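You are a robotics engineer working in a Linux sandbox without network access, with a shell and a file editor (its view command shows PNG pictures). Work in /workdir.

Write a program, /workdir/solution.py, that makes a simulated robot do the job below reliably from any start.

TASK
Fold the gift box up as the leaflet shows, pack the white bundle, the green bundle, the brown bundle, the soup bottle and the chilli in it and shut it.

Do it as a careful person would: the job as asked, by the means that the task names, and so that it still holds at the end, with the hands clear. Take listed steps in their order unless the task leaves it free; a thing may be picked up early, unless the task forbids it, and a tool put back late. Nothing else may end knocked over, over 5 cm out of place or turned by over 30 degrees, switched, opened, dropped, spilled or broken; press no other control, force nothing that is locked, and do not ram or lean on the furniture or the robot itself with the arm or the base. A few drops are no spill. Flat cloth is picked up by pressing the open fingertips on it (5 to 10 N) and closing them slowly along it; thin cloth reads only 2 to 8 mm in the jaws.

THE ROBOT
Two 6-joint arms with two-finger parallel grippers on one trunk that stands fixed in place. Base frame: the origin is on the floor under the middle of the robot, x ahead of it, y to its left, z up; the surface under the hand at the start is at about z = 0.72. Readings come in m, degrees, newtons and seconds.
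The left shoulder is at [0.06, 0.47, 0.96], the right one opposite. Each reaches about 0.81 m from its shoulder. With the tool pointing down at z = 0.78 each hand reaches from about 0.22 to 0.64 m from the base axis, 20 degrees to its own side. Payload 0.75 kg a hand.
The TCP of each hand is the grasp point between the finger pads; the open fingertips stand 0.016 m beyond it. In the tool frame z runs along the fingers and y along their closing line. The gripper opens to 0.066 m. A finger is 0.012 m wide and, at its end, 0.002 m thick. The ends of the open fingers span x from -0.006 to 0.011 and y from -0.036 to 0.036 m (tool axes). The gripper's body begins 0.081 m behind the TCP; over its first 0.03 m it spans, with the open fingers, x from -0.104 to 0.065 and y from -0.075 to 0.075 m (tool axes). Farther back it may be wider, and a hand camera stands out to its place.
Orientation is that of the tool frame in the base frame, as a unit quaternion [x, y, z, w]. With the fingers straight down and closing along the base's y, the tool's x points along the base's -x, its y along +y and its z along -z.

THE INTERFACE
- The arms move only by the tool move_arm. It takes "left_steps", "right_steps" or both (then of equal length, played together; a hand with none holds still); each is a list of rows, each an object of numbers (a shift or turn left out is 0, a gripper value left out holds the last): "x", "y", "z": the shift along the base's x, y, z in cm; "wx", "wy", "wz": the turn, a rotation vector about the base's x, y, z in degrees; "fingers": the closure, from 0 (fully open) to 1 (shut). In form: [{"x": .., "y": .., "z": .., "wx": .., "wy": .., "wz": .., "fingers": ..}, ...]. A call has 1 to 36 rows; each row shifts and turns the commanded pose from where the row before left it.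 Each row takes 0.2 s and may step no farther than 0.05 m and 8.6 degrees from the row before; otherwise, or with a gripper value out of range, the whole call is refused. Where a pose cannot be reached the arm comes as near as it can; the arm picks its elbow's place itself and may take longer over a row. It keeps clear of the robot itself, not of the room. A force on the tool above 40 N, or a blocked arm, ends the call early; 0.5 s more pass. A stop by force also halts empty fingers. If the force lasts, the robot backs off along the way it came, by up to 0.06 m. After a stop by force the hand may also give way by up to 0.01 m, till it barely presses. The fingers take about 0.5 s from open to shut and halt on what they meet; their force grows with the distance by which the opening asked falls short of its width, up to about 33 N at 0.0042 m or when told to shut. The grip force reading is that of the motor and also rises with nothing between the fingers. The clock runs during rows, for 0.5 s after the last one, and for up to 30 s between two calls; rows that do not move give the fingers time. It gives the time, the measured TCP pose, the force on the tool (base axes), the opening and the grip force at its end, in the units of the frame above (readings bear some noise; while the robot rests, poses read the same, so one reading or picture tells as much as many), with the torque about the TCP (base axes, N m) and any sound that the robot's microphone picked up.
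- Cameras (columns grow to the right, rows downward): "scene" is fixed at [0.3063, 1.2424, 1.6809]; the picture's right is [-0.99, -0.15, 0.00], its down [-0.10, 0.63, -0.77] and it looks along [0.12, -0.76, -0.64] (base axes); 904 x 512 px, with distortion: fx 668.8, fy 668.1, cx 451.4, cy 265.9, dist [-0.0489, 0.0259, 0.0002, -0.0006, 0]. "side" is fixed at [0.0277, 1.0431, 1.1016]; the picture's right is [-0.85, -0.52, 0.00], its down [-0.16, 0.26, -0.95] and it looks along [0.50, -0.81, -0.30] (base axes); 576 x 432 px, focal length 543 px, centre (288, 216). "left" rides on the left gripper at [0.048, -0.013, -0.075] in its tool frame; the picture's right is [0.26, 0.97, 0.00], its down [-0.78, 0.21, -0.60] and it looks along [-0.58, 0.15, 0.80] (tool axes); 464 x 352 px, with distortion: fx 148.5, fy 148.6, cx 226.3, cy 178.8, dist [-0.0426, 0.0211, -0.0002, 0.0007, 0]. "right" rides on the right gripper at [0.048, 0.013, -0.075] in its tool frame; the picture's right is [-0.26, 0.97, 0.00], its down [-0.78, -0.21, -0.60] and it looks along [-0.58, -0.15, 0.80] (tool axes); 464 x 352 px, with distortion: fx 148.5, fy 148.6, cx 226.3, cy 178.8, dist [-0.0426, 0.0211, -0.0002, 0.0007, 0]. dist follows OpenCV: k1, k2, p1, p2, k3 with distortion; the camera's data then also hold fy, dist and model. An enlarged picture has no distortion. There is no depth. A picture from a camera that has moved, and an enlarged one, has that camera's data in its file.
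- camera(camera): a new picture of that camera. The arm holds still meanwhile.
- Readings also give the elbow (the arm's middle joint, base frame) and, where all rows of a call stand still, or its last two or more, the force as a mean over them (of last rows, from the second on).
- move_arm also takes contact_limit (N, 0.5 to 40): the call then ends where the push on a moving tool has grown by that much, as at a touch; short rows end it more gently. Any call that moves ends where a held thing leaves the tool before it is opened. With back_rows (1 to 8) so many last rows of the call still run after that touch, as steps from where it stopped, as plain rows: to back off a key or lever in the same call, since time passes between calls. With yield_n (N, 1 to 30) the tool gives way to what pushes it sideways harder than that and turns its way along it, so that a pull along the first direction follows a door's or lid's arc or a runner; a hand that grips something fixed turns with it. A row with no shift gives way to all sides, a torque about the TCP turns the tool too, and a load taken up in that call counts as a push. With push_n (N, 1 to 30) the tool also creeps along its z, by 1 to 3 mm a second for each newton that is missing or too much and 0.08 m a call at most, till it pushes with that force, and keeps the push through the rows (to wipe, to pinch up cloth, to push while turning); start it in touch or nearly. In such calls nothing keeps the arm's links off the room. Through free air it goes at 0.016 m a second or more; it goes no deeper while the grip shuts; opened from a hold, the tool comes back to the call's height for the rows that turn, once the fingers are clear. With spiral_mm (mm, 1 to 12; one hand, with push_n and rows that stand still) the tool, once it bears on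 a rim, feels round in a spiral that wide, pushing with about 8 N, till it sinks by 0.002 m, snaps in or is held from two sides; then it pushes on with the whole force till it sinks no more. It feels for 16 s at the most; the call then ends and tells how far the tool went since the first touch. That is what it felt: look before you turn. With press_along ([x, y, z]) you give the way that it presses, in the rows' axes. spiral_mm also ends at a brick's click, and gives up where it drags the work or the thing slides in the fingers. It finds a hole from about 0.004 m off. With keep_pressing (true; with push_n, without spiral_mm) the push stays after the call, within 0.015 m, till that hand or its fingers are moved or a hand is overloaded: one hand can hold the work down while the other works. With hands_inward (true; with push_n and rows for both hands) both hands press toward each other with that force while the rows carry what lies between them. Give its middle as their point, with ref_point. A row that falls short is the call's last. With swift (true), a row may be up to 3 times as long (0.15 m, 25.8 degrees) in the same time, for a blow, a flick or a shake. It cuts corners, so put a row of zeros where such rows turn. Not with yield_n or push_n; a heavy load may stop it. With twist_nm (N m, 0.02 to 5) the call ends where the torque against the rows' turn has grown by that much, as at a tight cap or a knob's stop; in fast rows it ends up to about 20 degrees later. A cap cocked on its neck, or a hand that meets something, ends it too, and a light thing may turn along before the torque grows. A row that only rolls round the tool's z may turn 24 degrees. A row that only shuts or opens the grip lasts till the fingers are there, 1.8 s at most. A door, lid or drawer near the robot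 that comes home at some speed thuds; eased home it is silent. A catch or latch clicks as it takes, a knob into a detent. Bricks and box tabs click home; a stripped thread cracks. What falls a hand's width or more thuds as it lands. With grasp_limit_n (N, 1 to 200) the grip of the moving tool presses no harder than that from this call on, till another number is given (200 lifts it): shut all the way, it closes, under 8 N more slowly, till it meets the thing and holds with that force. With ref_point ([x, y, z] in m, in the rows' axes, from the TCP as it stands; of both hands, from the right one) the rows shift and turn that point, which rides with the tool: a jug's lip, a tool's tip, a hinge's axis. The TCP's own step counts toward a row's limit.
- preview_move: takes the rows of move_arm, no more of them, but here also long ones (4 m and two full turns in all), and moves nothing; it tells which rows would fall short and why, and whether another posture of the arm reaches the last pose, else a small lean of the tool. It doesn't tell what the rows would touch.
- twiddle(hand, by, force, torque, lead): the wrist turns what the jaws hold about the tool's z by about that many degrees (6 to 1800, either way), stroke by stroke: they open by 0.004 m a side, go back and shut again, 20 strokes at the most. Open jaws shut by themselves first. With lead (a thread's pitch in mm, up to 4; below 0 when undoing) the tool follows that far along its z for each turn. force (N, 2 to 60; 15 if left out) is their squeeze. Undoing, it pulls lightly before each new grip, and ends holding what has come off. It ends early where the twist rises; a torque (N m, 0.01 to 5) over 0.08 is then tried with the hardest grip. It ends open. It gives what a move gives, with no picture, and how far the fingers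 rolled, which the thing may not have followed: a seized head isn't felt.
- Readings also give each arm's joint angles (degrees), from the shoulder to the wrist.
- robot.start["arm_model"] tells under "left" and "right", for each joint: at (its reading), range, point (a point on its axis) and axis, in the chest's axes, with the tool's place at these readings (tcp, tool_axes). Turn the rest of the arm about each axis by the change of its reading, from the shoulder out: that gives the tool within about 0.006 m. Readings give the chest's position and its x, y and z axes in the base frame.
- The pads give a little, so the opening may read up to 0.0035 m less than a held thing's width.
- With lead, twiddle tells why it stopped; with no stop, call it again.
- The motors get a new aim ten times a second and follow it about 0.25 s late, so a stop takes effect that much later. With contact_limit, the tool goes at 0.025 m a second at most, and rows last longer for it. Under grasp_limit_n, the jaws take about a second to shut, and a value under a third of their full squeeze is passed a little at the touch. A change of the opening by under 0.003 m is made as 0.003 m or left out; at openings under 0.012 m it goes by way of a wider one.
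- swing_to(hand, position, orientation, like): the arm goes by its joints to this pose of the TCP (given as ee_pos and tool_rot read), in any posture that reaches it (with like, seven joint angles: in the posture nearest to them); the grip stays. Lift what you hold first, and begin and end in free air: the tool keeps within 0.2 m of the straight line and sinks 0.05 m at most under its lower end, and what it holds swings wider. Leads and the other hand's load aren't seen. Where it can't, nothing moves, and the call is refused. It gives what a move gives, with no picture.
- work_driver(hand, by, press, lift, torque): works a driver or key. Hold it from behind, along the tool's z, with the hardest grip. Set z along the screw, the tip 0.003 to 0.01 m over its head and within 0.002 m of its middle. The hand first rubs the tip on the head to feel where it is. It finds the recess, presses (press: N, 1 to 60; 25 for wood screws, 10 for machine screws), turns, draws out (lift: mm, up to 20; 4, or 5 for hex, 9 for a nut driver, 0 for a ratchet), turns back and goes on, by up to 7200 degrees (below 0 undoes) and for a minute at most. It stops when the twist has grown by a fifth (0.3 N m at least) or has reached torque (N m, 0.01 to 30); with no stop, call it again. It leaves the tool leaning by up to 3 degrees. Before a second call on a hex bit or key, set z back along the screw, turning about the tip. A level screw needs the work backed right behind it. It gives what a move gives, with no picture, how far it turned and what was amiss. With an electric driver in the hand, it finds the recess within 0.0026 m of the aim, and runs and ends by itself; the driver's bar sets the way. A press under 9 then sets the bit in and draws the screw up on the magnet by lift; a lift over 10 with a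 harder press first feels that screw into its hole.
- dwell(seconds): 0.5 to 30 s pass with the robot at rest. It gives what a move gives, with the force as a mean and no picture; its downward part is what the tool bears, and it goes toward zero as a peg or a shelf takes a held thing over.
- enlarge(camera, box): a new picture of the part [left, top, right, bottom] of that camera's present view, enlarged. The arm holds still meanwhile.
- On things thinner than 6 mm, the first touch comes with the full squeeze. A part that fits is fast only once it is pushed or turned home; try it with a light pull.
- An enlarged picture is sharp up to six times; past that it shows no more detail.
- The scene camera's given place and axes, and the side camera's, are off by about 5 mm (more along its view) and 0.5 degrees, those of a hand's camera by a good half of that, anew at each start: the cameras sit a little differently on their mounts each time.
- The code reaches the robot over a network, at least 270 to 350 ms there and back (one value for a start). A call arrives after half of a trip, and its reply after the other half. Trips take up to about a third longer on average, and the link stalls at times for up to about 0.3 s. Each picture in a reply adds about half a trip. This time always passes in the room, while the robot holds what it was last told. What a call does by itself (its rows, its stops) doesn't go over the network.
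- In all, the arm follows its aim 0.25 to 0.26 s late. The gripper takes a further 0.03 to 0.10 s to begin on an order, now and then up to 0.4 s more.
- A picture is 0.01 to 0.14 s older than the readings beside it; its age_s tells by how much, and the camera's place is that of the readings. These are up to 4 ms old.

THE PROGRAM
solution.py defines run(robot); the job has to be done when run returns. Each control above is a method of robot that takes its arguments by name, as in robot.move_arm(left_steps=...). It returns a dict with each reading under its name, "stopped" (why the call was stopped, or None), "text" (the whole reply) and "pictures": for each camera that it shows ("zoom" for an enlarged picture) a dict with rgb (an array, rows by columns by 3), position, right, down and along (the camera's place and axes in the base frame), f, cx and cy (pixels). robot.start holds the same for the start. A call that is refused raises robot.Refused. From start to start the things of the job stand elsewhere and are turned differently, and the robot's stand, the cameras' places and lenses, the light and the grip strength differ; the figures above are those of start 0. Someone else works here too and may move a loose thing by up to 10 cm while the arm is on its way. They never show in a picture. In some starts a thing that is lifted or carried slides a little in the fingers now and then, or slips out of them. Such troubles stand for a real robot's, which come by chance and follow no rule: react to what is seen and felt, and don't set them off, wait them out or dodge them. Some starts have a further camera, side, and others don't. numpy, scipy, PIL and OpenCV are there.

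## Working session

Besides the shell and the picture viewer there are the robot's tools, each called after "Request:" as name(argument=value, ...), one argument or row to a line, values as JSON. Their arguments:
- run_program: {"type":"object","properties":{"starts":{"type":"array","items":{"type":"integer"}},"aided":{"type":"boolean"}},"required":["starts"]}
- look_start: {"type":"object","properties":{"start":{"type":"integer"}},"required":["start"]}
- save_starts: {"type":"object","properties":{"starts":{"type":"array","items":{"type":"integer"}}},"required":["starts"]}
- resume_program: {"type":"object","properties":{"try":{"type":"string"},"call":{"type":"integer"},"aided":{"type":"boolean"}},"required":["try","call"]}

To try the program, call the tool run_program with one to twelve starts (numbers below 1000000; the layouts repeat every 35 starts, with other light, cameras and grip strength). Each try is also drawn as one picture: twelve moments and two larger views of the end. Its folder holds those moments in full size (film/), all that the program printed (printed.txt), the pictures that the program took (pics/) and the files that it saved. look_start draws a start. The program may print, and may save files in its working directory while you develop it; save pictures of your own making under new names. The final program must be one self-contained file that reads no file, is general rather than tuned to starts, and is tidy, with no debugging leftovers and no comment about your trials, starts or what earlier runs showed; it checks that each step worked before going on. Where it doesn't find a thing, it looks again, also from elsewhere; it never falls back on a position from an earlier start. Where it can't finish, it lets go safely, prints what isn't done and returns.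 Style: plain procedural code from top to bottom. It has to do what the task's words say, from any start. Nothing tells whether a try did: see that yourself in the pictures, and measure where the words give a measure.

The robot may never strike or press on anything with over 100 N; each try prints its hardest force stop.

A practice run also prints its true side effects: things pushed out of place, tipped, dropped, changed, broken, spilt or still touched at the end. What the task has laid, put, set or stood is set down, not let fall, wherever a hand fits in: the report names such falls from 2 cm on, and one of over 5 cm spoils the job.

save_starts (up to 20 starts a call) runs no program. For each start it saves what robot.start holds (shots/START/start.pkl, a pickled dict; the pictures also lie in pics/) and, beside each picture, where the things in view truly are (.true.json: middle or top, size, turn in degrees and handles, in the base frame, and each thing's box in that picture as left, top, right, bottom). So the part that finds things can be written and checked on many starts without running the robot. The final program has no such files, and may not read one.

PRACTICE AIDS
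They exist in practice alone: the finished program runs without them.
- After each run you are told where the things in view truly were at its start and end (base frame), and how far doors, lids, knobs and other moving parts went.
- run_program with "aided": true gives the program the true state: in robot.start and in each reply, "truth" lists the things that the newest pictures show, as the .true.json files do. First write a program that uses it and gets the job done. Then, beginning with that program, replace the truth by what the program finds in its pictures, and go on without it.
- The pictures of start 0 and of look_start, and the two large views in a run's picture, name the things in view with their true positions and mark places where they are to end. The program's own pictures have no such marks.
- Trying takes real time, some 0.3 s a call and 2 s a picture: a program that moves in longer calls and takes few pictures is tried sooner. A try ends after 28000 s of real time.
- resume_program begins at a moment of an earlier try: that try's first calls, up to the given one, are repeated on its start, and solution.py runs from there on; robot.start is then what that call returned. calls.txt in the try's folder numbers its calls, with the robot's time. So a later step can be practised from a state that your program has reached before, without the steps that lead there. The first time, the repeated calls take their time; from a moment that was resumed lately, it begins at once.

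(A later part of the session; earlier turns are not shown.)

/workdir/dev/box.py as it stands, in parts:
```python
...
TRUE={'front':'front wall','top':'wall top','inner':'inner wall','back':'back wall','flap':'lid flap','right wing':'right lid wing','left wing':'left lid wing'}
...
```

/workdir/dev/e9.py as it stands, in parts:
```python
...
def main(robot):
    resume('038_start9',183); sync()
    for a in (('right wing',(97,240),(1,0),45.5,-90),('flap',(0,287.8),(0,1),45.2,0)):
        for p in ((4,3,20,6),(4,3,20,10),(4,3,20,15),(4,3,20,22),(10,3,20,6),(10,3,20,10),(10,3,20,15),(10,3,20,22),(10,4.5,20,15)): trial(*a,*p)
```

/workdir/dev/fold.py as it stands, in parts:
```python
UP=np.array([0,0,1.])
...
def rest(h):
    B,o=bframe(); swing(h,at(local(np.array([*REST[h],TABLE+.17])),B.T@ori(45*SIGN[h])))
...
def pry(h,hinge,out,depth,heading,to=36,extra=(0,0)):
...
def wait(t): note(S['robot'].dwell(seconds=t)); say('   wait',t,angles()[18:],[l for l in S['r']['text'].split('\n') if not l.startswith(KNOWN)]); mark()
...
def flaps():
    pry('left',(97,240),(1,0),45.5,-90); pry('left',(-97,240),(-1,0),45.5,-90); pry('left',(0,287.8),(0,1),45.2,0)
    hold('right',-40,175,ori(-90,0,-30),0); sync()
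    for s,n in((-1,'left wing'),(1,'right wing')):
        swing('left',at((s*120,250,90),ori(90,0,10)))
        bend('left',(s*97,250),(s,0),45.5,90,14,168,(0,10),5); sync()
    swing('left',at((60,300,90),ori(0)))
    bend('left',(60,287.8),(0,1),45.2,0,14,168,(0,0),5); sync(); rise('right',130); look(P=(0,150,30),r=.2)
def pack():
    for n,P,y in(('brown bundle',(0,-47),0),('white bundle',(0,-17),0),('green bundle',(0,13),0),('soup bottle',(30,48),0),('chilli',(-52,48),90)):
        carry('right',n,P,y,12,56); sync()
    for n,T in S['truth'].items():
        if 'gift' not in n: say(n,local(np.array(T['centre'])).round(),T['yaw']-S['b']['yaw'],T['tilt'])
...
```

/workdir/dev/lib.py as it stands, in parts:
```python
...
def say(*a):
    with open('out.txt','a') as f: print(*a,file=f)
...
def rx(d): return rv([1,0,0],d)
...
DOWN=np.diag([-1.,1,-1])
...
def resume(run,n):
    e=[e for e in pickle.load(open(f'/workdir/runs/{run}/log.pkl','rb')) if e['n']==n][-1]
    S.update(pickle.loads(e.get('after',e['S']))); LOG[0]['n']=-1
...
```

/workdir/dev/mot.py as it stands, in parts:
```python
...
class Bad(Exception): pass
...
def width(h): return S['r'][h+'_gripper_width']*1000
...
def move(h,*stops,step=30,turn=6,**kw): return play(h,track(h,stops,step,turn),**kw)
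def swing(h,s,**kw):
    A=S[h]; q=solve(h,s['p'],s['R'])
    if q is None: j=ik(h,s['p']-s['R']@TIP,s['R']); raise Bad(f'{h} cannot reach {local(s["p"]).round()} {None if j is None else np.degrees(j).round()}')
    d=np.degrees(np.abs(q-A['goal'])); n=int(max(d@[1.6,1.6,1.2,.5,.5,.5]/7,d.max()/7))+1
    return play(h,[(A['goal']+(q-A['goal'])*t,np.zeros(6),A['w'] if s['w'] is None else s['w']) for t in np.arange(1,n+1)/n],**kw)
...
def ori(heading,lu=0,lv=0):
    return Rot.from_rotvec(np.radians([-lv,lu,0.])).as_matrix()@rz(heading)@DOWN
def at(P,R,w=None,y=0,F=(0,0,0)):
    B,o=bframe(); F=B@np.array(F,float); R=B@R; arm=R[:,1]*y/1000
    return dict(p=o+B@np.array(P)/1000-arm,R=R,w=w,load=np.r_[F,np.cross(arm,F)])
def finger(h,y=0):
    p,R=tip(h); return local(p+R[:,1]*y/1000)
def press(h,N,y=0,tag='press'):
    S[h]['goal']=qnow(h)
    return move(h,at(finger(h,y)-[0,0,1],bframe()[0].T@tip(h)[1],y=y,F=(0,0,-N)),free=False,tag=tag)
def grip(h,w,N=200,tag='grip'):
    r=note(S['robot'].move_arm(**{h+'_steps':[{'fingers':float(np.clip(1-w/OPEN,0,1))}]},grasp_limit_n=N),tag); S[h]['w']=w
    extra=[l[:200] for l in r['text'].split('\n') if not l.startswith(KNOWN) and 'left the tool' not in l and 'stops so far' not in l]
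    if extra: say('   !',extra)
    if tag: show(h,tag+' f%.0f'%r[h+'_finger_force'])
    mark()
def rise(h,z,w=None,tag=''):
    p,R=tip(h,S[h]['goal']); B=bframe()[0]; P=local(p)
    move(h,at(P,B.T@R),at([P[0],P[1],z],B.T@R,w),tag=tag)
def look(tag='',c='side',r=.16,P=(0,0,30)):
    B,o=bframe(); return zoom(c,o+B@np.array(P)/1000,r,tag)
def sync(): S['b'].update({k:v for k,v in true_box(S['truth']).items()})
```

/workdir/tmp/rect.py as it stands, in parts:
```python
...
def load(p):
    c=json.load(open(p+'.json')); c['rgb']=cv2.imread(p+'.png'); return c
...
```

```bash
cd /workdir/dev; cat fold.py; echo ------; cat e9.py; echo -----; cat mk last dry.py
```

```text
UP=np.array([0,0,1.])
REST={'left':(.36,.36),'right':(.36,-.30)}
def rest(h):
    B,o=bframe(); swing(h,at(local(np.array([*REST[h],TABLE+.17])),B.T@ori(45*SIGN[h])))
def hold(h,u,v,R,w=OPEN):
    swing(h,at((u,v,110),R,w)); move(h,at((u,v,15),R)); move(h,at((u,v,3),R),step=3,free=False); press(h,20,tag='hold')
def pry(h,hinge,out,depth,heading,to=36,extra=(0,0)):
    out=np.r_[out,0.]; k=-np.sign(ori(heading)[:,1]@out)/2; lean=lambda a:ori(0,*(a*out[:2]))@DOWN.T@ori(heading,*extra); w=depth+9; inset=4
    for attempt in range(6):
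        sync(); P=np.r_[hinge,0]-out*inset; R=lean(3)
        swing(h,at(P+80*UP,R,w,k*w)); move(h,at(P+25*UP,R,y=k*w)); move(h,at(P+10*UP,R,y=k*w),step=8)
        move(h,at(P+3*UP,R,y=k*w),step=2,free=False); press(h,12,k*w,tag=''); grip(h,0,10,tag=''); d=width(h)-depth; y=k*width(h); P=finger(h,y)
        say('   pry',hinge,'over %.1f'%d,P.round(1),finger(h,-y).round(1)); ok=False
        if -1<d<5 or S.get('dry'):
            R=lean(-to); move(h,*[at(P,lean(-a),y=y,F=-21*UP) for a in np.linspace(0,to,19)],free=False,tag='pry'); ok=width(h)>depth-7
        else: inset-=np.clip(d-2,-3,3)
        move(h,at(P,R,w,y,F=-10*UP),at(P+8*UP,R,y=y),at(P+70*UP,lean(-15),y=y),tag='pried')
        if ok: sync(); return
    raise Bad('pry')
def wait(t): note(S['robot'].dwell(seconds=t)); say('   wait',t,angles()[18:],[l for l in S['r']['text'].split('\n') if not l.startswith(KNOWN)]); mark()
def bend(h,hinge,out,depth,heading,start,end,extra=(0,0),N=0,T=0):
    out=np.r_[out,0.]; y=33*np.sign(ori(heading)[:,1]@out); lean=lambda a:ori(heading,*(a*out[:2]+extra)); H=np.r_[hinge,1.5]
    ray=lambda a:out*np.cos(np.radians(a))+UP*np.sin(np.radians(a))
    P=H+out*(depth*np.cos(np.radians(start))+8)
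    move(h,at(P+80*UP,lean(0),OPEN,y)); move(h,at(P+UP*max(5,depth*np.sin(np.radians(start))-16),lean(0),y=y),step=15)
    arc=lambda a:H+ray(a)*np.interp(a,[60,100],[depth,depth-9])-UP*np.interp(a,[60,100],[16,0])-1.5*ray(a+90)
    if 1:
        move(h,*[at(arc(a),lean(0),y=y,F=2.5*ray(max(a,60)+90)) for a in np.linspace(start,end,12)],step=6,free=False,tag='bend')
    if N: move(h,at(arc(end+8),lean(0),y=y,F=(2.5+N*.1)*ray(end+90)-N*UP*.9),free=False,tag='hard')
    for t in range(0,T,5): wait(min(5,T-t))
    move(h,at(arc(110),lean(0),y=y),at(arc(90),lean(0),y=y),at(arc(80)+5*out,lean(0),y=y),at(arc(80)+5*out+50*UP,lean(0),y=y),step=12,tag='bent')
def ear(h,s,t,end,heading):
    sync(); e0=-12
    def spot(e,z,w=None):
        Z=rz(s*t*e); return at(np.array([s*102,t*78.2,z])+Z@[0,t*36,0],Z@ori(heading),w)
    swing(h,spot(e0,95,66)); move(h,spot(e0,36),step=15); grip(h,0,25)
    move(h,*[spot(e,36) for e in np.linspace(e0,end,25)],turn=8,free=False,tag='twist')
    move(h,*[spot(e,36) for e in np.linspace(end,88,10)],turn=8,free=False)
    grip(h,30,tag=''); move(h,spot(88,95),tag='eared')
def shift(h,goal):
    P=finger(h); R=bframe()[0].T@tip(h)[1]; S['b'].update(goal)
    move(h,at(P,R,F=-14*UP),step=10,free=False); move(h,at(P+(P-finger(h))*[1,1,0],R,F=-14*UP),step=5,free=False,tag='shift'); press(h,20); sync()
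WORK=dict(x=.393,y=.085,yaw=5)
def pose_(p,R,w=None): return dict(p=np.array(p,float),R=R,w=w,load=np.zeros(6))
def toward(h,a,P=(0,0,0)):
    d=local(np.array([.06,-.47*SIGN[h],0]))[:2]-np.array(P)[:2]; return unit(d)*a
def slide(goal):
    h='left'; R=ori(-90); b=S['b']
    for attempt in range(4):
        sync(); P=(0,108); a=np.array([b[k] for k in goal]); d=np.array(list(goal.values()))-a
        if np.hypot(*d[:2])<.006 and abs(d[2])<2.5: return
        swing(h,at((*P,70),R,OPEN)); move(h,at((*P,15),R)); move(h,at((*P,3),R),step=3,free=False); press(h,14,tag=''); P=finger(h)
        n=2*int(np.ceil(abs(d[2])/8)) if abs(d[2])>2 else 1; way=[]
        for i in range(1,n+1):
            b.update(zip(goal,a+d*i/n+[0,.05*((n-i)%2),0])); way.append(at(P,R,F=-14*UP))
        move(h,*way,step=12,turn=3,free=False,tag='slide')
        move(h,at(P+(P-finger(h))*[1,1,0],R,F=-14*UP),step=5,free=False,tag='slide'); press(h,0,tag=''); rise(h,60,tag='slid')

def carry(h,name,P,yaw,z=9,w=48):
    T=S['truth'][name]; C=local(np.array(T['centre'])); R=ori((T['yaw']-S['b']['yaw']+90)%180-90); Q=ori(yaw)
    swing(h,at((*C[:2],100),R,w)); move(h,at((*C[:2],30),R)); move(h,at((*C[:2],9),R),step=10); grip(h,0,12); rise(h,100)
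    swing(h,at((*P,100),Q)); move(h,at((*P,z+30),Q)); move(h,at((*P,z),Q),step=10,tag='put'); grip(h,width(h)+6,tag=''); rise(h,100)
def front(h='right',u=60):
    ray=lambda a:np.array([0,-np.cos(np.radians(a)),np.sin(np.radians(a))])
    F,T,I=np.array([u,-81.5,1.5]),np.array([u,-81.5,54.7]),np.array([u,-74.7,54.7]); R=ori(0,0,-42)
    swing(h,at((u,-207,70),R,0)); move(h,at((u,-207,5),R),step=15); move(h,at((u,-188,4),R),step=5,tag='under')
    move(h,*[at(F+np.interp(a,[0,60],[104,92])*ray(a),R,F=1.5*ray(max(a,45)+90)) for a in np.linspace(5,88,16)],step=10,free=False,tag='up')
    R=ori(0,0,-25)
    move(h,at(T+40*ray(95),R,0,F=1.5*ray(190)),at(T+40*ray(110),R,56,28,F=2*ray(200)),*[at(T+40*ray(a),R,y=28,F=3*ray(a+90)) for a in np.linspace(120,177,6)],step=6,free=False,tag='over',grasp_limit_n=200)
    way=[]
    for a in np.linspace(180,245,12):
        P=I+np.interp(a,[180,245],[34,42])*ray(a-2); w=P[1]+84+np.interp(a,[180,210],[10,0]); way.append(at(P,ori(0,0,np.interp(a,[180,240],[-25,0])),w,w/2,F=(0,0,4*ray(a+90)[2])))
    move(h,*way,step=4,free=False,tag='down')
    move(h,at((u,-74,12),ori(0)),free=False); grip(h,0)
    for i in range(8):
        note(S['robot'].dwell(seconds=2)); show(h,'')
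        if width(h)<11: break
    grip(h,19); move(h,at((u,-74,9),ori(0),F=-3*UP),free=False,tag='low'); grip(h,0); move(h,at(finger(h),ori(0),F=-6*UP),free=False,tag='ease')
    Q=ori(90,-20,8); rise('left',90); move('left',at((-60,-76,85),Q,0)); move('left',at((-60,-76,66),Q),step=8,tag='above')
    move('left',at((-60,-76,60),Q,F=(0,0,-10)),at((-60,-76,56),Q,F=(0,2,-20)),step=3,free=False,tag='top')
    for N in (9,7,5,4,3):
        grip(h,0,N); wait(2); show('left','')
        if finger('left')[2]<58: break
    grip(h,40); move('left',at((-60,-76,60),Q),at((-60,-60,110),Q),tag='off'); rise(h,80,tag='risen'); look(P=(0,-40,30))
def dryat(x,y,yaw):
    if S.get('dry'): S['truth']['gift box'].update(centre=[x,y,.72],yaw=yaw); sync()
def sides():
    pry('left',(101.5,45),(1,0),53.5,-90); pry('left',(-101.5,0),(-1,0),53.5,-90)
    rest('left'); hold('right',15,-70,ori(-90,0,-30),20); sync()
    for s,n in((-1,'left side'),(1,'right side')):
        swing('left',at((s*120,40,90),ori(90,0,10)))
        bend('left',(s*101.5,(20,40)[s>0]),(s,0),53.5,90,S['b'][n],140,(0,10),20,15); sync()
def ears():
    ear('left',1,1,160,-90); ear('left',-1,1,160,90)
    rise('right',110); rest('right')
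    hold('left',0,25,ori(90,0,20),40); shift('left',dict(x=.38,y=.0,yaw=0)); dryat(.38,0,2)
    ear('right',1,-1,140,90); ear('right',-1,-1,140,-90); look()
def wall():
    rise('left',130); pry('right',(0,-141.5),(0,-1),51.8,0)
    hold('left',0,25,ori(90,0,28),40); sync()
    front()

def flaps():
    pry('left',(97,240),(1,0),45.5,-90); pry('left',(-97,240),(-1,0),45.5,-90); pry('left',(0,287.8),(0,1),45.2,0)
    hold('right',-40,175,ori(-90,0,-30),0); sync()
    for s,n in((-1,'left wing'),(1,'right wing')):
        swing('left',at((s*120,250,90),ori(90,0,10)))
        bend('left',(s*97,250),(s,0),45.5,90,14,168,(0,10),5); sync()
    swing('left',at((60,300,90),ori(0)))
    bend('left',(60,287.8),(0,1),45.2,0,14,168,(0,0),5); sync(); rise('right',130); look(P=(0,150,30),r=.2)
def pack():
    for n,P,y in(('brown bundle',(0,-47),0),('white bundle',(0,-17),0),('green bundle',(0,13),0),('soup bottle',(30,48),0),('chilli',(-52,48),90)):
        carry('right',n,P,y,12,56); sync()
    for n,T in S['truth'].items():
        if 'gift' not in n: say(n,local(np.array(T['centre'])).round(),T['yaw']-S['b']['yaw'],T['tilt'])
def lid_up(h='left'):
    R=ori(-90,0,-25); swing('right',at((0,-78,100),R,OPEN)); move('right',at((0,-78,66),R)); move('right',at((0,-78,57),R,F=-10*UP),step=3,free=False,tag='hold')
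    swing(h,at((0,285,80),ori(0),50)); move(h,at((0,285,22),ori(0))); grip(h,0,25)
    move(h,*[at(np.array([0,81.5,1.5])+rx(a)@[0,203,20],ori(0,0,-.6*a),F=rx(a)@UP*.7) for a in np.linspace(0,50,10)],step=15,free=False,tag='lift')
    grip(h,50); move(h,at(finger(h)+[0,-30,60],ori(0,0,-20)),tag='off'); look(P=(0,150,60),r=.2)
------
def trial(n,hinge,out,depth,heading,inset,l0,N,G):
    h='left'; out=np.r_[out,0.]; k=-np.sign(ori(heading)[:,1]@out)/2; lean=lambda a:ori(0,*(a*out[:2]))@DOWN.T@ori(heading); w=min(66,depth+inset+6)
    sync(); P=np.r_[hinge,0]-out*inset; R=lean(l0); ang=lambda:round(S['truth']['gift box '+TRUE[n]]['now']); a0=ang()
    swing(h,at(P+30*UP,R,w,k*w)); move(h,at(P+10*UP,R,y=k*w),step=8)
    move(h,at(P+3*UP,R,y=k*w),step=2,free=False); press(h,N,k*w,tag=''); grip(h,0,G,tag=''); d=width(h)-depth; y=k*width(h); P=finger(h,y); Q=finger(h,-y); sync(); pi,po=[(finger(h,t)-np.r_[hinge,0])@out for t in (y,-y)]; P=finger(h,y)
    R=lean(-15); move(h,at(P,lean(l0),y=y,F=-21*UP),at(P,R,y=y,F=-21*UP),turn=7,free=False); res=[ang()]; d2=width(h)-depth
    for i in range(3): note(S['robot'].dwell(seconds=1)); res.append(ang())
    say(n,'inset',inset,'lean',l0,'N',N,'G',G,'| a0',a0,'over %.1f in %.1f out %.1f dz %.1f then %.1f'%(d,pi,po-depth,P[2]-Q[2],d2),res)
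    move(h,at(P,R,w,y,F=-10*UP),at(P+8*UP,R,y=y),at(P+30*UP,R,y=y))
def main(robot):
    resume('038_start9',183); sync()
    for a in (('right wing',(97,240),(1,0),45.5,-90),('flap',(0,287.8),(0,1),45.2,0)):
        for p in ((4,3,20,6),(4,3,20,10),(4,3,20,15),(4,3,20,22),(10,3,20,6),(10,3,20,10),(10,3,20,15),(10,3,20,22),(10,4.5,20,15)): trial(*a,*p)
-----
#!/bin/bash
cd /workdir/dev; cat lib.py kin.py box.py mot.py "$@" > ../solution.py; python3 -m py_compile ../solution.py; date
#!/bin/bash
# last [cols width]: the newest run's log and a montage of its zooms
d=$(ls -d /workdir/runs/* | tail -1); echo $d; cut -c1-200 $d/out.txt | tail -${N:-80}; tail -5 $d/printed.txt
ls $d/pics/*_zoom.png >/dev/null 2>&1 && python3 /workdir/dev/mont.py ${1:-3} ${2:-480} g=0.8 $d/pics/*_zoom.png
import sys,pickle,json,runpy,os,numpy as np
from scipy.spatial.transform import Rotation as Rot
os.chdir('/workdir/tmp'); open('out.txt','w').close()
G={}; exec(open('/workdir/solution.py').read(),G)
s=int(sys.argv[1])
class Dry:
    def __init__(z):
        if len(sys.argv)>2:
            e=[e for e in pickle.load(open(f'/workdir/runs/{sys.argv[2]}/log.pkl','rb')) if e['n']==int(sys.argv[3])][-1]
            z.start=dict(e['r'],pictures={},truth=e['truth'] or [])
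        else:
            z.start=pickle.load(open(f'/workdir/shots/{s}/start.pkl','rb'))
            d=json.load(open(f'/workdir/shots/{s}/pics/000_scene.true.json')); z.start['truth']=d if isinstance(d,list) else d['things']
        z.r={k:v for k,v in z.start.items() if k not in('pictures','truth')}; z.r['text']='t:'; z.r['stopped']=None
        z.pics=pickle.load(open(f'/workdir/shots/{s}/start.pkl','rb'))['pictures']
    def move_arm(z,**k):
        for h in('left','right'):
            q=G['S'][h]['goal']; z.r[h+'_ee_pos']=G['fk'](h,q)[0]; z.r[h+'_joint angles']=np.insert(np.degrees(q),2,0)
            for row in k.get(h+'_steps',[]):
                if 'fingers' in row: z.r[h+'_gripper_width']=.066*(1-row['fingers']) if 'grasp_limit_n' not in k else .06
                assert np.linalg.norm([row.get(a,0) for a in 'xyz'])<5 and np.linalg.norm([row.get('w'+a,0) for a in 'xyz'])<8.6,row
        z.r['t']+=1+.2*max(len(k.get(h+'_steps',[])) for h in('left','right'))
        return dict(z.r)
    def dwell(z,**k): return dict(z.r)
    swing_to=move_arm
    def camera(z,camera): return dict(pictures={camera:z.pics[camera]})
    def enlarge(z,camera,box): return dict(pictures={'zoom':z.pics[camera]})
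G['S']['dry']=True; r=Dry(); G['run'](r); print('dry ok, t=%.0f'%r.r['t'])
```

```bash
cd /workdir; python3 -c "
import json
d=json.load(open('shots/9/pics/000_scene.true.json'))
for t in (d if isinstance(d,list) else d['things']): print(json.dumps(t)[:420])
"; ls tmp | head -80; ls runs
```

```text
{"name": "gift box", "centre": [0.399, 0.111, 0.721], "size": [0.203, 0.163, 0.003], "yaw": 15.0, "tilt": 0, "foot_top_z": [0.72, 0.723], "box": [394, 269, 492, 345]}
{"name": "white bundle", "centre": [0.467, -0.145, 0.73], "size": [0.17, 0.024, 0.02], "yaw": -7.0, "tilt": 0, "foot_top_z": [0.72, 0.74], "box": [390, 213, 453, 228]}
{"name": "gift box inside", "top": [0.398, 0.113, 0.723], "size": [0.176, 0.126], "yaw": 15.0}
{"name": "green bundle", "centre": [0.341, -0.219, 0.73], "size": [0.17, 0.024, 0.02], "yaw": -3.0, "tilt": 0, "foot_top_z": [0.72, 0.74], "box": [438, 196, 498, 208]}
{"name": "brown bundle", "centre": [0.313, -0.306, 0.73], "size": [0.17, 0.024, 0.02], "yaw": 2.0, "tilt": 0, "foot_top_z": [0.72, 0.74], "box": [450, 177, 507, 184]}
{"name": "soup bottle", "centre": [0.552, -0.236, 0.732], "size": [0.094, 0.032, 0.024], "yaw": 88.0, "tilt": 0, "foot_top_z": [0.72, 0.744], "box": [388, 181, 402, 209]}
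{"name": "chilli", "centre": [0.517, -0.355, 0.733], "size": [0.036, 0.036, 0.026], "yaw": 4.0, "tilt": 0, "foot_top_z": [0.72, 0.746], "box": [404, 159, 417, 173]}
{"name": "gift box left front ear", "centre": [0.303, -0.026, 0.721], "handles": [[0.319, -0.045, 0.721]], "moves": "turns", "axis": [-0.97, -0.26, 0.0], "pivot": [0.295, 0.002, 0.721], "now": -0.0, "shut_open": [90.0, 0.0], "box": [470, 250, 493, 270]}
{"name": "gift box left side", "centre": [0.275, 0.078, 0.721], "moves": "turns", "axis": [-0.26, 0.97, 0.0], "pivot": [0.301, 0.085, 0.721], "now": 0.0, "shut_open": [90.0, 0.0], "box": [474, 267, 513, 325]}
{"name": "gift box front wall", "centre": [0.427, 0.007, 0.721], "moves": "turns", "axis": [-0.97, -0.26, 0.0], "pivot": [0.42, 0.033, 0.721], "now": -0.0, "shut_open": [90.0, 0.0], "box": [392, 253, 474, 285]}
{"name": "gift box wall top", "centre": [0.435, -0.022, 0.721], "moves": "turns", "axis": [-0.97, -0.26, 0.0], "pivot": [0.434, -0.019, 0.721], "now": -0.0, "shut_open": [90.0, 0.0], "box": [393, 251, 468, 268]}
{"name": "gift box inner wall", "centre": [0.442, -0.05, 0.721], "handles": [[0.447, -0.068, 0.721]], "moves": "turns", "axis": [-0.97, -0.26, 0.0], "pivot": [0.436, -0.025, 0.721], "now": -0.0, "shut_open": [90.0, 0.0], "box": [391, 237, 467, 265]}
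{"name": "gift box left back ear", "centre": [0.247, 0.182, 0.721], "handles": [[0.251, 0.206, 0.721]], "moves": "turns", "axis": [0.97, 0.26, 0.0], "pivot": [0.254, 0.153, 0.721], "now": 0.0, "shut_open": [90.0, 0.0], "box": [493, 320, 517, 348]}
{"name": "gift box back wall", "centre": [0.37, 0.216, 0.721], "moves": "turns", "axis": [0.97, 0.26, 0.0], "pivot": [0.377, 0.19, 0.721], "now": -0.0, "shut_open": [90.0, 0.0], "box": [406, 326, 498, 366]}
{"name": "gift box right front ear", "centre": [0.55, 0.041, 0.721], "handles": [[0.552, 0.018, 0.721]], "moves": "turns", "axis": [-0.97, -0.26, 0.0], "pivot": [0.543, 0.07, 0.721], "now": -0.0, "shut_open": [90.0, 0.0], "box": [373, 267, 394, 290]}
{"name": "gift box right side", "centre": [0.522, 0.145, 0.721], "moves": "turns", "axis": [0.26, -0.97, 0.0], "pivot": [0.497, 0.138, 0.721], "now": 0.0, "shut_open": [90.0, 0.0], "box": [374, 286, 405, 348]}
D.pkl
cals.pkl
leaf.png
log.pkl
m.png
m2.png
out.txt
rect.png
rect.py
sc0.png
sc1.png
t.py
002_start0
003_start9
004_start9
005_start3
005_start7
005_start9
006_start7
006_start8
006_start9
007_start9
008_start9
009_start9
010_start9
011_start9
012_start9
013_start9
014_start9
015_start9
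016_start9
017_start9
018_start9
019_start9
020_start9
021_start9
022_start9
023_start9
024_start9
025_start9
026_start9
027_start9
028_start9
029_start9
030_start9
031_start9
032_start9
033_start9
034_start9
035_start9
036_start9
037_start9
038_start9
039_start9
```

View /workdir/tmp/leaf.png

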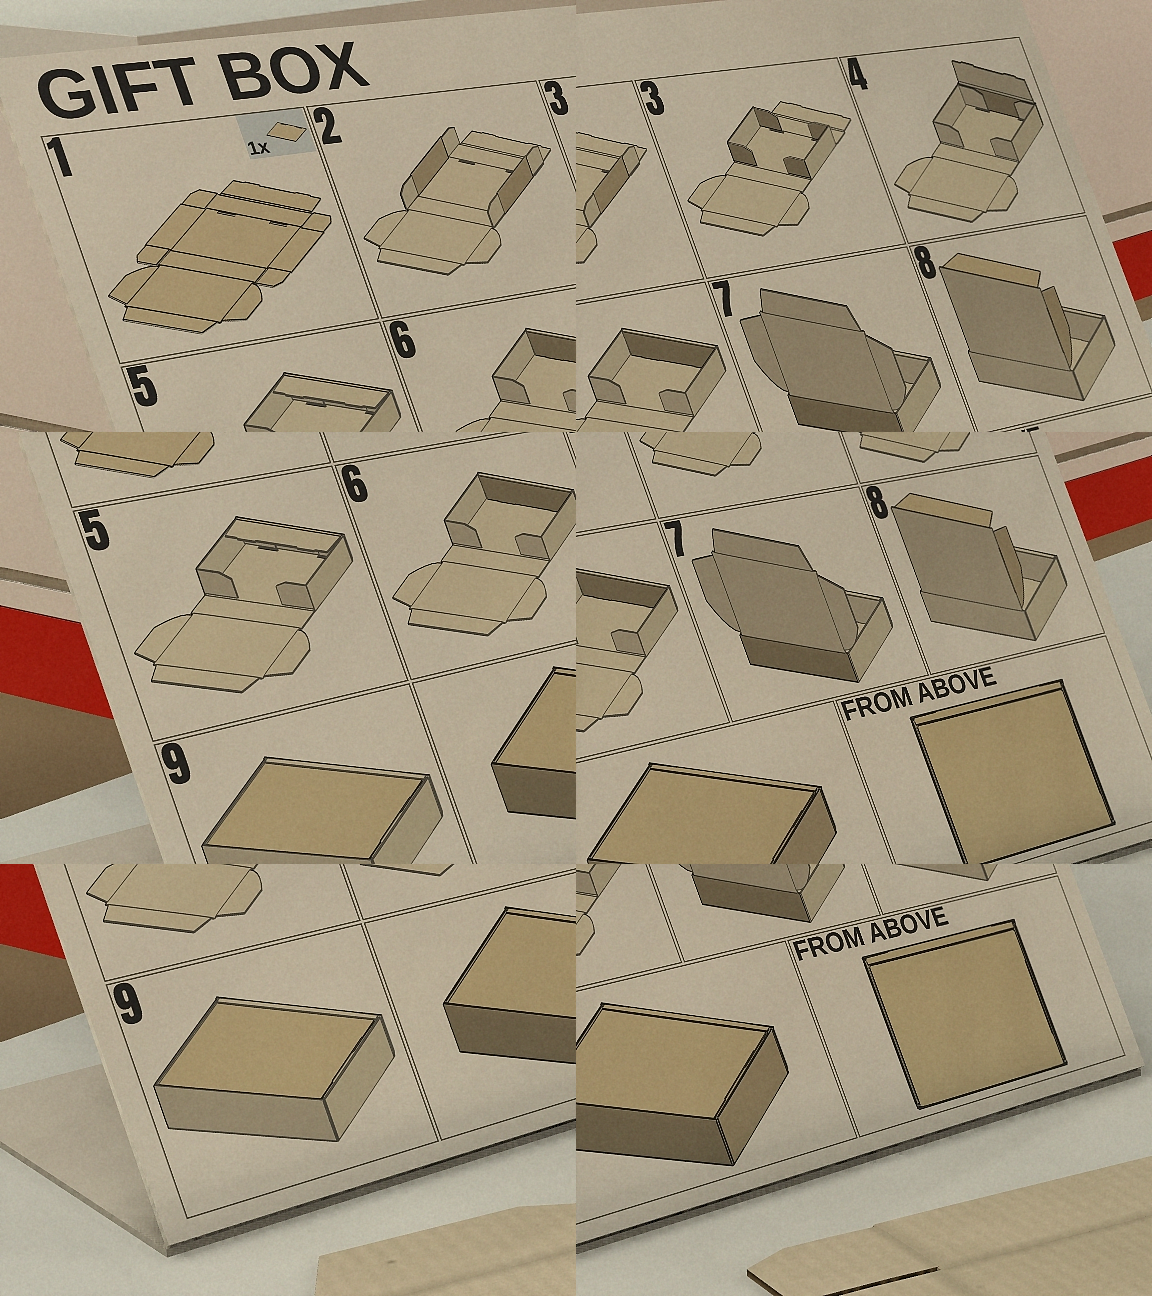

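```bash
cd /workdir; cat runs/039_start9/out.txt | cut -c1-200; python3 -c "
import pickle
L=pickle.load(open('runs/039_start9/log.pkl','rb'))
S=pickle.loads(L[-1]['S'])
for n,t in S['truth'].items():
    if 'lid' in n or 'back wall' in n: print(t)
"; ls runs/039_start9 runs/039_start9/film
```

```text
right wing inset 4 lean 3 N 20 G 6 | a0 0 over 9.6 in -2.8 out 6.8 dz 2.6 then -3.3 [0, 0, 0, 0]
right wing inset 4 lean 3 N 20 G 10 | a0 0 over 2.4 in -1.7 out 0.6 dz 2.6 then -16.6 [2, 2, 2, 2]
right wing inset 4 lean 3 N 20 G 15 | a0 2 over 3.1 in -0.7 out 2.4 dz 2.7 then -19.3 [3, 3, 3, 3]
right wing inset 4 lean 3 N 20 G 22 | a0 3 over 2.8 in -1.6 out 1.1 dz 2.6 then -4.8 [22, 22, 22, 22]
right wing inset 10 lean 3 N 20 G 6 | a0 6 over 14.5 in -7.2 out 7.3 dz 2.6 then 1.6 [6, 6, 6, 6]
right wing inset 10 lean 3 N 20 G 10 | a0 6 over 7.7 in -7.6 out 0.0 dz 2.6 then 6.6 [28, 28, 28, 28]
right wing inset 10 lean 3 N 20 G 15 | a0 11 over 5.0 in -5.9 out -1.0 dz 2.6 then -3.3 [28, 29, 29, 29]
right wing inset 10 lean 3 N 20 G 22 | a0 12 over 2.4 in -1.6 out 0.7 dz 2.1 then -6.4 [32, 32, 32, 32]
right wing inset 10 lean 4.5 N 20 G 15 | a0 14 over -3.7 in 2.2 out -1.6 dz 2.6 then -4.8 [32, 32, 32, 32]
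flap inset 4 lean 3 N 20 G 6 | a0 0 over 5.7 in -3.4 out 2.2 dz 2.7 then -6.4 [0, 0, 0, 0]
flap inset 4 lean 3 N 20 G 10 | a0 0 over 1.9 in -3.2 out -1.4 dz 2.5 then 1.2 [19, 19, 19, 19]
flap inset 4 lean 3 N 20 G 15 | a0 6 over 1.5 in -2.4 out -1.0 dz 2.6 then -1.1 [24, 24, 24, 24]
flap inset 4 lean 3 N 20 G 22 | a0 9 over -1.5 in -0.9 out -2.4 dz 2.3 then -4.5 [27, 28, 28, 28]
flap inset 10 lean 3 N 20 G 6 | a0 11 over 11.8 in -8.4 out 3.3 dz 2.7 then 5.7 [29, 29, 29, 29]
flap inset 10 lean 3 N 20 G 10 | a0 12 over 5.3 in -8.0 out -2.8 dz 2.7 then 3.1 [33, 33, 33, 33]
flap inset 10 lean 3 N 20 G 15 | a0 15 over 4.6 in -7.8 out -3.2 dz 2.5 then -1.1 [35, 34, 34, 34]
flap inset 10 lean 3 N 20 G 22 | a0 16 over 1.5 in -5.4 out -3.9 dz 2.6 then -4.9 [35, 35, 35, 35]
flap inset 10 lean 4.5 N 20 G 15 | a0 16 over -4.5 in 0.0 out -4.6 dz 2.7 then -5.3 [34, 34, 34, 34]
{'name': 'gift box back wall', 'centre': [0.361, 0.062, 0.722], 'moves': 'turns', 'axis': [0.99, 0.16, 0.0], 'pivot': [0.365, 0.036, 0.722], 'now': 0.0, 'shut_open': [90.0, 0.0]}
{'name': 'gift box lid', 'centre': [0.355, 0.146, 0.721], 'moves': 'turns', 'axis': [0.98, 0.18, 0.0], 'pivot': [0.368, 0.07, 0.721], 'now': 0.0, 'shut_open': [90.0, 0.0]}
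{'name': 'gift box right lid wing', 'centre': [0.469, 0.17, 0.727], 'handles': [[0.483, 0.185, 0.731]], 'moves': 'turns', 'axis': [0.18, -0.98, 0.0], 'pivot': [0.45, 0.163, 0.721], 'now': 14.4, 'shut_open': [90.0, 0.0]}
{'name': 'gift box lid flap', 'centre': [0.338, 0.242, 0.728], 'handles': [[0.335, 0.256, 0.732]], 'moves': 'turns', 'axis': [0.98, 0.18, 0.0], 'pivot': [0.341, 0.221, 0.721], 'now': 15.8, 'shut_open': [90.0, 0.0]}
{'name': 'gift box left lid wing', 'centre': [0.239, 0.128, 0.722], 'handles': [[0.22, 0.138, 0.722]], 'moves': 'turns', 'axis': [-0.18, 0.98, 0.0], 'pivot': [0.259, 0.129, 0.721], 'now': 0.1, 'shut_open': [90.0, 0.0]}
runs/039_start9:
calls.txt
film
film.png
log.pkl
out.txt
printed.txt
solution.py

runs/039_start9/film:
00_515s.png
01_545s.png
02_575s.png
03_639s.png
04_673s.png
05_708s.png
06_747s.png
07_787s.png
08_828s.png
09_918s.png
10_967s.png
11_972s.png
```

```bash
cd /workdir/dev; python3 - <<'E'
s=open('fold.py').read()
a=s.index('def pry('); b=s.index('def wait(')
s=s[:a]+'''def pry(h,hinge,out,depth,heading,to=36,extra=(0,0)):
    out=np.r_[out,0.]; k=-np.sign(ori(heading)[:,1]@out)/2; lean=lambda a:ori(0,*(a*out[:2]))@DOWN.T@ori(heading,*extra); w=depth+11; inset=6
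    for l0,G in ((3.7,12),(3.2,16),(4.5,12),(2.5,14),(3.7,22),(5.2,12),(2,12),(3.5,18)):
        sync(); P=np.r_[hinge,0]-out*inset; R=lean(l0)
        swing(h,at(P+80*UP,R,w,k*w)); move(h,at(P+25*UP,R,y=k*w)); move(h,at(P+10*UP,R,y=k*w),step=8)
        move(h,at(P+3*UP,R,y=k*w),step=2,free=False); press(h,20,k*w,tag=''); grip(h,0,G,tag=''); d=width(h)-depth; y=k*width(h); P=finger(h,y)
        say('   pry',hinge,l0,G,'over %.1f'%d,P.round(1),finger(h,-y).round(1)); ok=False
        if -4<d<9 or S.get('dry'):
            R=lean(-to); move(h,*[at(P,lean(-a),y=y,F=-21*UP) for a in (-l0,15,to)],turn=7,free=False,tag='pry'); ok=width(h)>depth-10
        else: inset-=np.clip(d-2,-3,3)
        move(h,at(P,R,w,y,F=-10*UP),at(P+8*UP,R,y=y),at(P+70*UP,lean(-15),y=y),tag='pried')
        if ok: sync(); return
    raise Bad('pry')
'''+s[b:]
a=s.index('def lid_up(')
s=s[:a]+'''def onlid(b,l,d,n=0,u=0): return np.array([u,81.5,1.5])+rx(b)@([0,53.2,0]+rx(l)@[0,d,n])
def lid_up(h='left'):
    R=ori(0,0,-35); swing('right',at((0,-79,100),R,0)); move('right',at((0,-79,66),R)); move('right',at((0,-79,57),R,F=-10*UP),step=3,free=False,tag='hold')
    f=S['b']['flap']-90; d=153-22*np.sin(np.radians(f))
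    swing(h,at(onlid(0,0,d-8,80),ori(0,0,-f),50)); move(h,at(onlid(0,0,d,22),ori(0,0,-f))); grip(h,0,25)
    move(h,*[at(onlid(a,0,d,22),ori(0,0,-f-.8*a),F=rx(a)@UP*.7) for a in np.linspace(0,45,10)],step=15,free=False,tag='lift')
    move(h,*[at(onlid(a,0,d,22),ori(0,0,-f-.8*a)) for a in np.linspace(45,20,5)],step=15,free=False,tag='back')
    grip(h,50); move(h,at(onlid(20,0,d-8,80),ori(0,0,-20)),tag='off'); look(P=(0,150,60),r=.2); sync()
def shut(h='left'):
    R=ori(0,0,42); b,l=S['b']['back'],S['b']['lid']; E=onlid(b,l,153); T=R[:,2]
    move(h,at(E+[0,60,70],ori(0,0,10),0)); move(h,at(E+[0,35,-5],R)); move(h,at(E+[0,-12,-30],R),tag='under')
    way=[]
    for t in np.linspace(0,1,14):
        B,L=b+(88-b)*t,l+(30-l)*t; way.append(at(onlid(B,L,np.interp(B+L,[20,70],[138,125]),np.interp(B+L,[20,70],[-20,-2])),R,F=rx(B+L)@UP*.7))
    move(h,*way,step=15,free=False,tag='up'); look(P=(0,50,80),r=.2)
    for L0,L1 in((30,55),(55,70),(70,80),(80,90)):
        move(h,*[at(onlid(88,L,125,-2),R,F=rx(88+L)@UP*1.2) for L in np.linspace(L0,L1,5)],step=8,free=False,tag='down'); look(P=(0,0,60),r=.14)
    move(h,at(onlid(90,90,125,-2),R,F=-12*UP),free=False,tag='home'); look(P=(0,0,60),r=.14); wait(2)
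    rise(h,120,tag='off'); rise('right',120,tag='off'); wait(5); wait(10); look(P=(0,0,60),r=.14); look(c='scene',P=(0,0,60),r=.14)
'''
open('fold.py','w').write(s)
open('e9.py','w').write('''def main(robot):
    resume('038_start9',183); sync()
    flaps(); rest('left'); pack(); lid_up(); shut()
''')
E
sed -i 's/f=S\[.b.\]\[.flap.\]-90;/f=max(S["b"]["flap"]-90,-10);/' fold.py
./mk fold.py e9.py; python3 dry.py 9 038_start9 183; tail -3 ../tmp/out.txt
```

```text
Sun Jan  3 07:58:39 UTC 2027
dry ok, t=865
312 off R(0 -79 120.0) e(0 0 0) f(0.0 0.0 0) Fz-1 w0   
   wait 5  t0 F90 T78 I101 RS89 LS89 RF90 LF90 RB82 []
   wait 10  t0 F90 T78 I101 RS89 LS89 RF90 LF90 RB82 []
```

Request:
resume_program(
  try="038_start9",
  call=183,
  aided=true,
)

```text
start 9: the program ran to its end; ended at 612 s after 26 calls; force stops 0; side effects: none; picture: runs/040_start9/film.png
truly, at the start (base frame, m): gift box middle [0.399, 0.111, 0.721], turned 15.0 degrees; white bundle middle [0.467, -0.145, 0.73], turned -7.0 degrees; gift box inside top [0.398, 0.113, 0.723], turned 15.0 degrees; green bundle middle [0.341, -0.219, 0.73], turned -3.0 degrees; brown bundle middle [0.313, -0.306, 0.73], turned 2.0 degrees; soup bottle middle [0.552, -0.236, 0.732], turned 88.0 degrees; chilli middle [0.517, -0.355, 0.733], turned 4.0 degrees; gift box left front ear middle [0.303, -0.026, 0.721], turned to -0.0 degrees (shut 90.0, open 0.0); gift box left side middle [0.275, 0.078, 0.721], turned to 0.0 degrees (shut 90.0, open 0.0); gift box front wall middle [0.427, 0.007, 0.721], turned to -0.0 degrees (shut 90.0, open 0.0); gift box wall top middle [0.435, -0.022, 0.721], turned to -0.0 degrees (shut 90.0, open 0.0); gift box inner wall middle [0.442, -0.05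, 0.721], turned to -0.0 degrees (shut 90.0, open 0.0); gift box left back ear middle [0.247, 0.182, 0.721], turned to 0.0 degrees (shut 90.0, open 0.0); gift box back wall middle [0.37, 0.216, 0.721], turned to -0.0 degrees (shut 90.0, open 0.0); gift box right front ear middle [0.55, 0.041, 0.721], turned to -0.0 degrees (shut 90.0, open 0.0); gift box right side middle [0.522, 0.145, 0.721], turned to 0.0 degrees (shut 90.0, open 0.0)
truly, at the end (base frame, m): gift box middle [0.377, -0.057, 0.722], turned 2.0 degrees; white bundle middle [0.36, -0.388, 0.73], turned -7.0 degrees; gift box inside top [0.377, -0.055, 0.723], turned 2.0 degrees; green bundle middle [0.406, -0.46, 0.73], turned 0.0 degrees; brown bundle middle [0.313, -0.306, 0.73], turned 2.0 degrees; soup bottle middle [0.552, -0.236, 0.732], turned 88.0 degrees; chilli middle [0.517, -0.355, 0.733], turned 4.0 degrees; gift box left lid wing middle [0.252, 0.154, 0.722], turned to 0.0 degrees (shut 90.0, open 0.0); gift box wall top middle [0.38, -0.135, 0.775], turned to 77.9 degrees (shut 90.0, open 0.0); gift box inner wall middle [0.38, -0.131, 0.75], turned to 101.2 degrees (shut 90.0, open 0.0); gift box front wall middle [0.38, -0.138, 0.748], turned to 89.6 degrees (shut 90.0, open 0.0); gift box lid middle [0.37, 0.155, 0.721], turned to 0.0 degrees (shut 90.0, open 0.0); gift box right side middle [0.479, -0.053, 0.748], turned to 88.8 degrees (shut 90.0, open 0.0); gift box lid flap middle [0.366, 0.253, 0.722], turned to 0.1 degrees (shut 90.0, open 0.0); gift box left front ear middle [0.307, -0.137, 0.749], turned to 89.6 degrees (shut 90.0, open 0.0); gift box left back ear middle [0.301, 0.022, 0.749], turned to 84.2 degrees (shut 90.0, open 0.0)
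truly, parts that move: gift box left front ear turns from 90 (shut) to 0 (open) degrees: -0 at the start, -0 to 89.6 on the way, 89.6 at the end; gift box left side turns from 90 (shut) to 0 (open) degrees: 0 at the start, 0 to 88.8 on the way, 88.8 at the end; gift box front wall turns from 90 (shut) to 0 (open) degrees: -0 at the start, -0 to 89.6 on the way, 89.6 at the end; gift box wall top turns from 90 (shut) to 0 (open) degrees: -0 at the start, -0 to 77.9 on the way, 77.9 at the end; gift box inner wall turns from 90 (shut) to 0 (open) degrees: -0 at the start, -0 to 101.2 on the way, 101.2 at the end; gift box left back ear turns from 90 (shut) to 0 (open) degrees: 0 at the start, 0 to 84.2 on the way, 84.2 at the end; gift box back wall turns from 90 (shut) to 0 (open) degrees: -0 at the start, -0 to -0 on the way, -0 at the end; gift box right front ear turns from 90 (shut) to 0 (open) degrees: -0 at the start, -0 to -0 on the way, -0 at the end
```

```bash
cd /workdir; dev/last
```

```text
/workdir/runs/040_start9
   pry (97, 240) 3.7 12 over 4.3 [ 97.5 239.6   4.6] [147.2 239.4   1.9]
190 pry L(108 239 11.9) e(-10 -1 -7) f(2.1 -0.3 -15) Fz13 w21  378 -58 722 y0 t0 RW2
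191 pried L(121 241 79.3) e(0 1 -2) f(-0.1 0.0 1) Fz1 w56  376 -58 721 y1 t0 LF90
   pry (97, 240) 3.2 16 over 5.4 [ 95.5 239.    4.3] [146.3 238.8   1.7]
198 pry L(109 239 11.6) e(-7 0 -8) f(-0.3 0.8 -13) Fz10 w20  378 -57 722 y1 t0 RW4
199 pried L(120 240 77.4) e(0 1 -4) f(-1.2 0.7 3) Fz1 w56  375 -58 722 y2 t0 LF90
   pry (97, 240) 4.5 12 over -2.9 [105.7 238.6   4.4] [148.3 238.5   1.9]
206 pry L(121 239 18.2) e(-2 1 1) f(-1.8 1.2 -19) Fz20 w42  378 -57 722 y2 t0 RW42
207 pried L(126 240 77.4) e(0 2 -3) f(-1.7 1.0 3) Fz0 w56  377 -57 722 y2 t0 RW17
   ! ["left hand out of reach, approached as far as the arm can: row 3 (row 3: the arm would meet the robot's body; short by 0.012 m and 0.0 degrees)"]
209  L(-119 241 34.9) e(1 1 12) f(2.5 -4.4 -24) Fz1 w56   LB84
(most recent call last):
  File "solution.py", line 276, in pry
    swing(h,at(P+80*UP,R,w,k*w)); move(h,at(P+25*UP,R,y=k*w)); move(h,at(P+10*UP,R,y=k*w),step=8)
                                  ~~~~^^^^^^^^^^^^^^^^^^^^^^^
  File "solution.py", line 229, in move
    def move(h,*stops,step=30,turn=6,**kw): return play(h,track(h,stops,step,turn),**kw)
                                                   ~~~~^^^^^^^^^^^^^^^^^^^^^^^^^^^^^^^^^
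  File "solution.py", line 225, in play
    if r['stopped'] or 'out of reach' in r['text']: show(h,tag); forget(h); raise Bad('stopped')
                                                                            ^^^^^^^^^^^^^^^^^^^^
<run_path>.Bad: stopped
```

```bash
cd /workdir/dev; cat > e9.py <<'E'
def trial(n,hinge,out,depth,heading,inset,l0,G,slow):
    h='left'; out=np.r_[out,0.]; k=-np.sign(ori(heading)[:,1]@out)/2; lean=lambda a:ori(0,*(a*out[:2]))@DOWN.T@ori(heading); w=min(66,depth+inset+6)
    sync(); P=np.r_[hinge,0]-out*inset; R=lean(l0); ang=lambda:'%.1f/%.1f'%(S['truth']['gift box '+TRUE[n]]['now'],width(h)-depth); a0=ang()
    swing(h,at(P+30*UP,R,w,k*w)); move(h,at(P+10*UP,R,y=k*w),step=8)
    move(h,at(P+3*UP,R,y=k*w),step=2,free=False); press(h,20,k*w,tag=''); z=finger(h,k*w)[2],finger(h,-k*w)[2]; grip(h,0,G,tag=''); y=k*width(h); P=finger(h,y); res=[ang()]
    for A in ((l0,l0-2),(l0-2,-1),(-1,-4),(-4,-10)):
        R=lean(A[1]); move(h,at(P,R,y=y,F=-21*UP),turn=slow if A[0]>0 else 3,free=False); res.append(ang())
    say(n,'inset',inset,'lean',l0,'G',G,'slow',slow,'| a0',a0,'z %.1f %.1f'%z,*res)
    move(h,at(P,lean(0),y=y,F=-21*UP),free=False); R=lean(0)
    move(h,at(P,R,w,y,F=-10*UP),at(P+12*UP,R,y=y)); sync(); P=np.r_[hinge,0]+out*15
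    move(h,at(P+12*UP,R,44),at(P+3*UP,R,F=-6*UP),at(P+3*UP,R,F=-6*UP),at(P+20*UP,R),step=5)
def main(robot):
    resume('038_start9',183); sync()
    for a in (('right wing',(97,240),(1,0),45.5,-90),('flap',(0,287.8),(0,1),45.2,0)):
        for p in ((6,5,12,.4),(6,3.5,12,.4),(6,2,12,.4),(6,5,18,.4),(6,3.5,18,.4),(6,7,12,.4),(6,5,8.5,.4)): trial(*a,*p)
E
./mk fold.py e9.py; python3 dry.py 9 038_start9 183; tail -3 ../tmp/out.txt
```

```text
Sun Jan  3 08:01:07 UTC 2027
dry ok, t=885
flap inset 6 lean 3.5 G 18 slow 0.4 | a0 0.0/-1.2 z 2.0 -1.5 0.0/14.8 0.0/14.8 0.0/14.8 0.0/14.8 0.0/14.8
flap inset 6 lean 7 G 12 slow 0.4 | a0 0.0/-1.2 z 2.0 -5.0 0.0/14.8 0.0/14.8 0.0/14.8 0.0/14.8 0.0/14.8
flap inset 6 lean 5 G 8.5 slow 0.4 | a0 0.0/-1.2 z 2.0 -3.0 0.0/14.8 0.0/14.8 0.0/14.8 0.0/14.8 0.0/14.8
```

Request:
resume_program(
  try="038_start9",
  call=183,
  aided=true,
)

```text
start 9: the program ran to its end; ended at 688 s after 60 calls; force stops 0; side effects: none; picture: runs/041_start9/film.png
truly, at the start (base frame, m): gift box middle [0.399, 0.111, 0.721], turned 15.0 degrees; white bundle middle [0.467, -0.145, 0.73], turned -7.0 degrees; gift box inside top [0.398, 0.113, 0.723], turned 15.0 degrees; green bundle middle [0.341, -0.219, 0.73], turned -3.0 degrees; brown bundle middle [0.313, -0.306, 0.73], turned 2.0 degrees; soup bottle middle [0.552, -0.236, 0.732], turned 88.0 degrees; chilli middle [0.517, -0.355, 0.733], turned 4.0 degrees; gift box left front ear middle [0.303, -0.026, 0.721], turned to -0.0 degrees (shut 90.0, open 0.0); gift box left side middle [0.275, 0.078, 0.721], turned to 0.0 degrees (shut 90.0, open 0.0); gift box front wall middle [0.427, 0.007, 0.721], turned to -0.0 degrees (shut 90.0, open 0.0); gift box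 wall top middle [0.435, -0.022, 0.721], turned to -0.0 degrees (shut 90.0, open 0.0); gift box inner wall middle [0.442, -0.05, 0.721], turned to -0.0 degrees (shut 90.0, open 0.0); gift box left back ear middle [0.247, 0.182, 0.721], turned to 0.0 degrees (shut 90.0, open 0.0); gift box back wall middle [0.37, 0.216, 0.721], turned to -0.0 degrees (shut 90.0, open 0.0); gift box right front ear middle [0.55, 0.041, 0.721], turned to -0.0 degrees (shut 90.0, open 0.0); gift box right side middle [0.522, 0.145, 0.721], turned to 0.0 degrees (shut 90.0, open 0.0)
truly, at the end (base frame, m): gift box middle [0.424, -0.056, 0.722], turned -6.0 degrees; white bundle middle [0.36, -0.388, 0.73], turned -7.0 degrees; gift box inside top [0.424, -0.054, 0.723], turned -6.0 degrees; green bundle middle [0.406, -0.46, 0.73], turned 0.0 degrees; brown bundle middle [0.313, -0.306, 0.73], turned 2.0 degrees; soup bottle middle [0.552, -0.236, 0.732], turned 88.0 degrees; chilli middle [0.517, -0.355, 0.733], turned 4.0 degrees; gift box right lid wing middle [0.565, 0.144, 0.721], turned to 0.0 degrees (shut 90.0, open 0.0); gift box wall top middle [0.415, -0.134, 0.775], turned to 77.9 degrees (shut 90.0, open 0.0); gift box inner wall middle [0.416, -0.13, 0.75], turned to 101.2 degrees (shut 90.0, open 0.0); gift box front wall middle [0.415, -0.137, 0.748], turned to 89.6 degrees (shut 90.0, open 0.0); gift box lid middle [0.448, 0.154, 0.721], turned to 0.0 degrees (shut 90.0, open 0.0); gift box lid flap middle [0.459, 0.252, 0.722], turned to 0.1 degrees (shut 90.0, open 0.0); gift box left front ear middle [0.343, -0.126, 0.749], turned to 89.6 degrees (shut 90.0, open 0.0); gift box right side middle [0.525, -0.067, 0.748], turned to 88.8 degrees (shut 90.0, open 0.0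); gift box right back ear middle [0.506, 0.018, 0.749], turned to 82.0 degrees (shut 90.0, open 0.0)
truly, parts that move: gift box left front ear turns from 90 (shut) to 0 (open) degrees: -0 at the start, -0 to 89.6 on the way, 89.6 at the end; gift box left side turns from 90 (shut) to 0 (open) degrees: 0 at the start, 0 to 88.8 on the way, 88.8 at the end; gift box front wall turns from 90 (shut) to 0 (open) degrees: -0 at the start, -0 to 89.6 on the way, 89.6 at the end; gift box wall top turns from 90 (shut) to 0 (open) degrees: -0 at the start, -0 to 77.9 on the way, 77.9 at the end; gift box inner wall turns from 90 (shut) to 0 (open) degrees: -0 at the start, -0 to 101.2 on the way, 101.2 at the end; gift box left back ear turns from 90 (shut) to 0 (open) degrees: 0 at the start, 0 to 84.2 on the way, 84.2 at the end; gift box back wall turns from 90 (shut) to 0 (open) degrees: -0 at the start, -0 to -0 on the way, -0 at the end; gift box right front ear turns from 90 (shut) to 0 (open) degrees: -0 at the start, -0 to -0 on the way, -0 at the end
```

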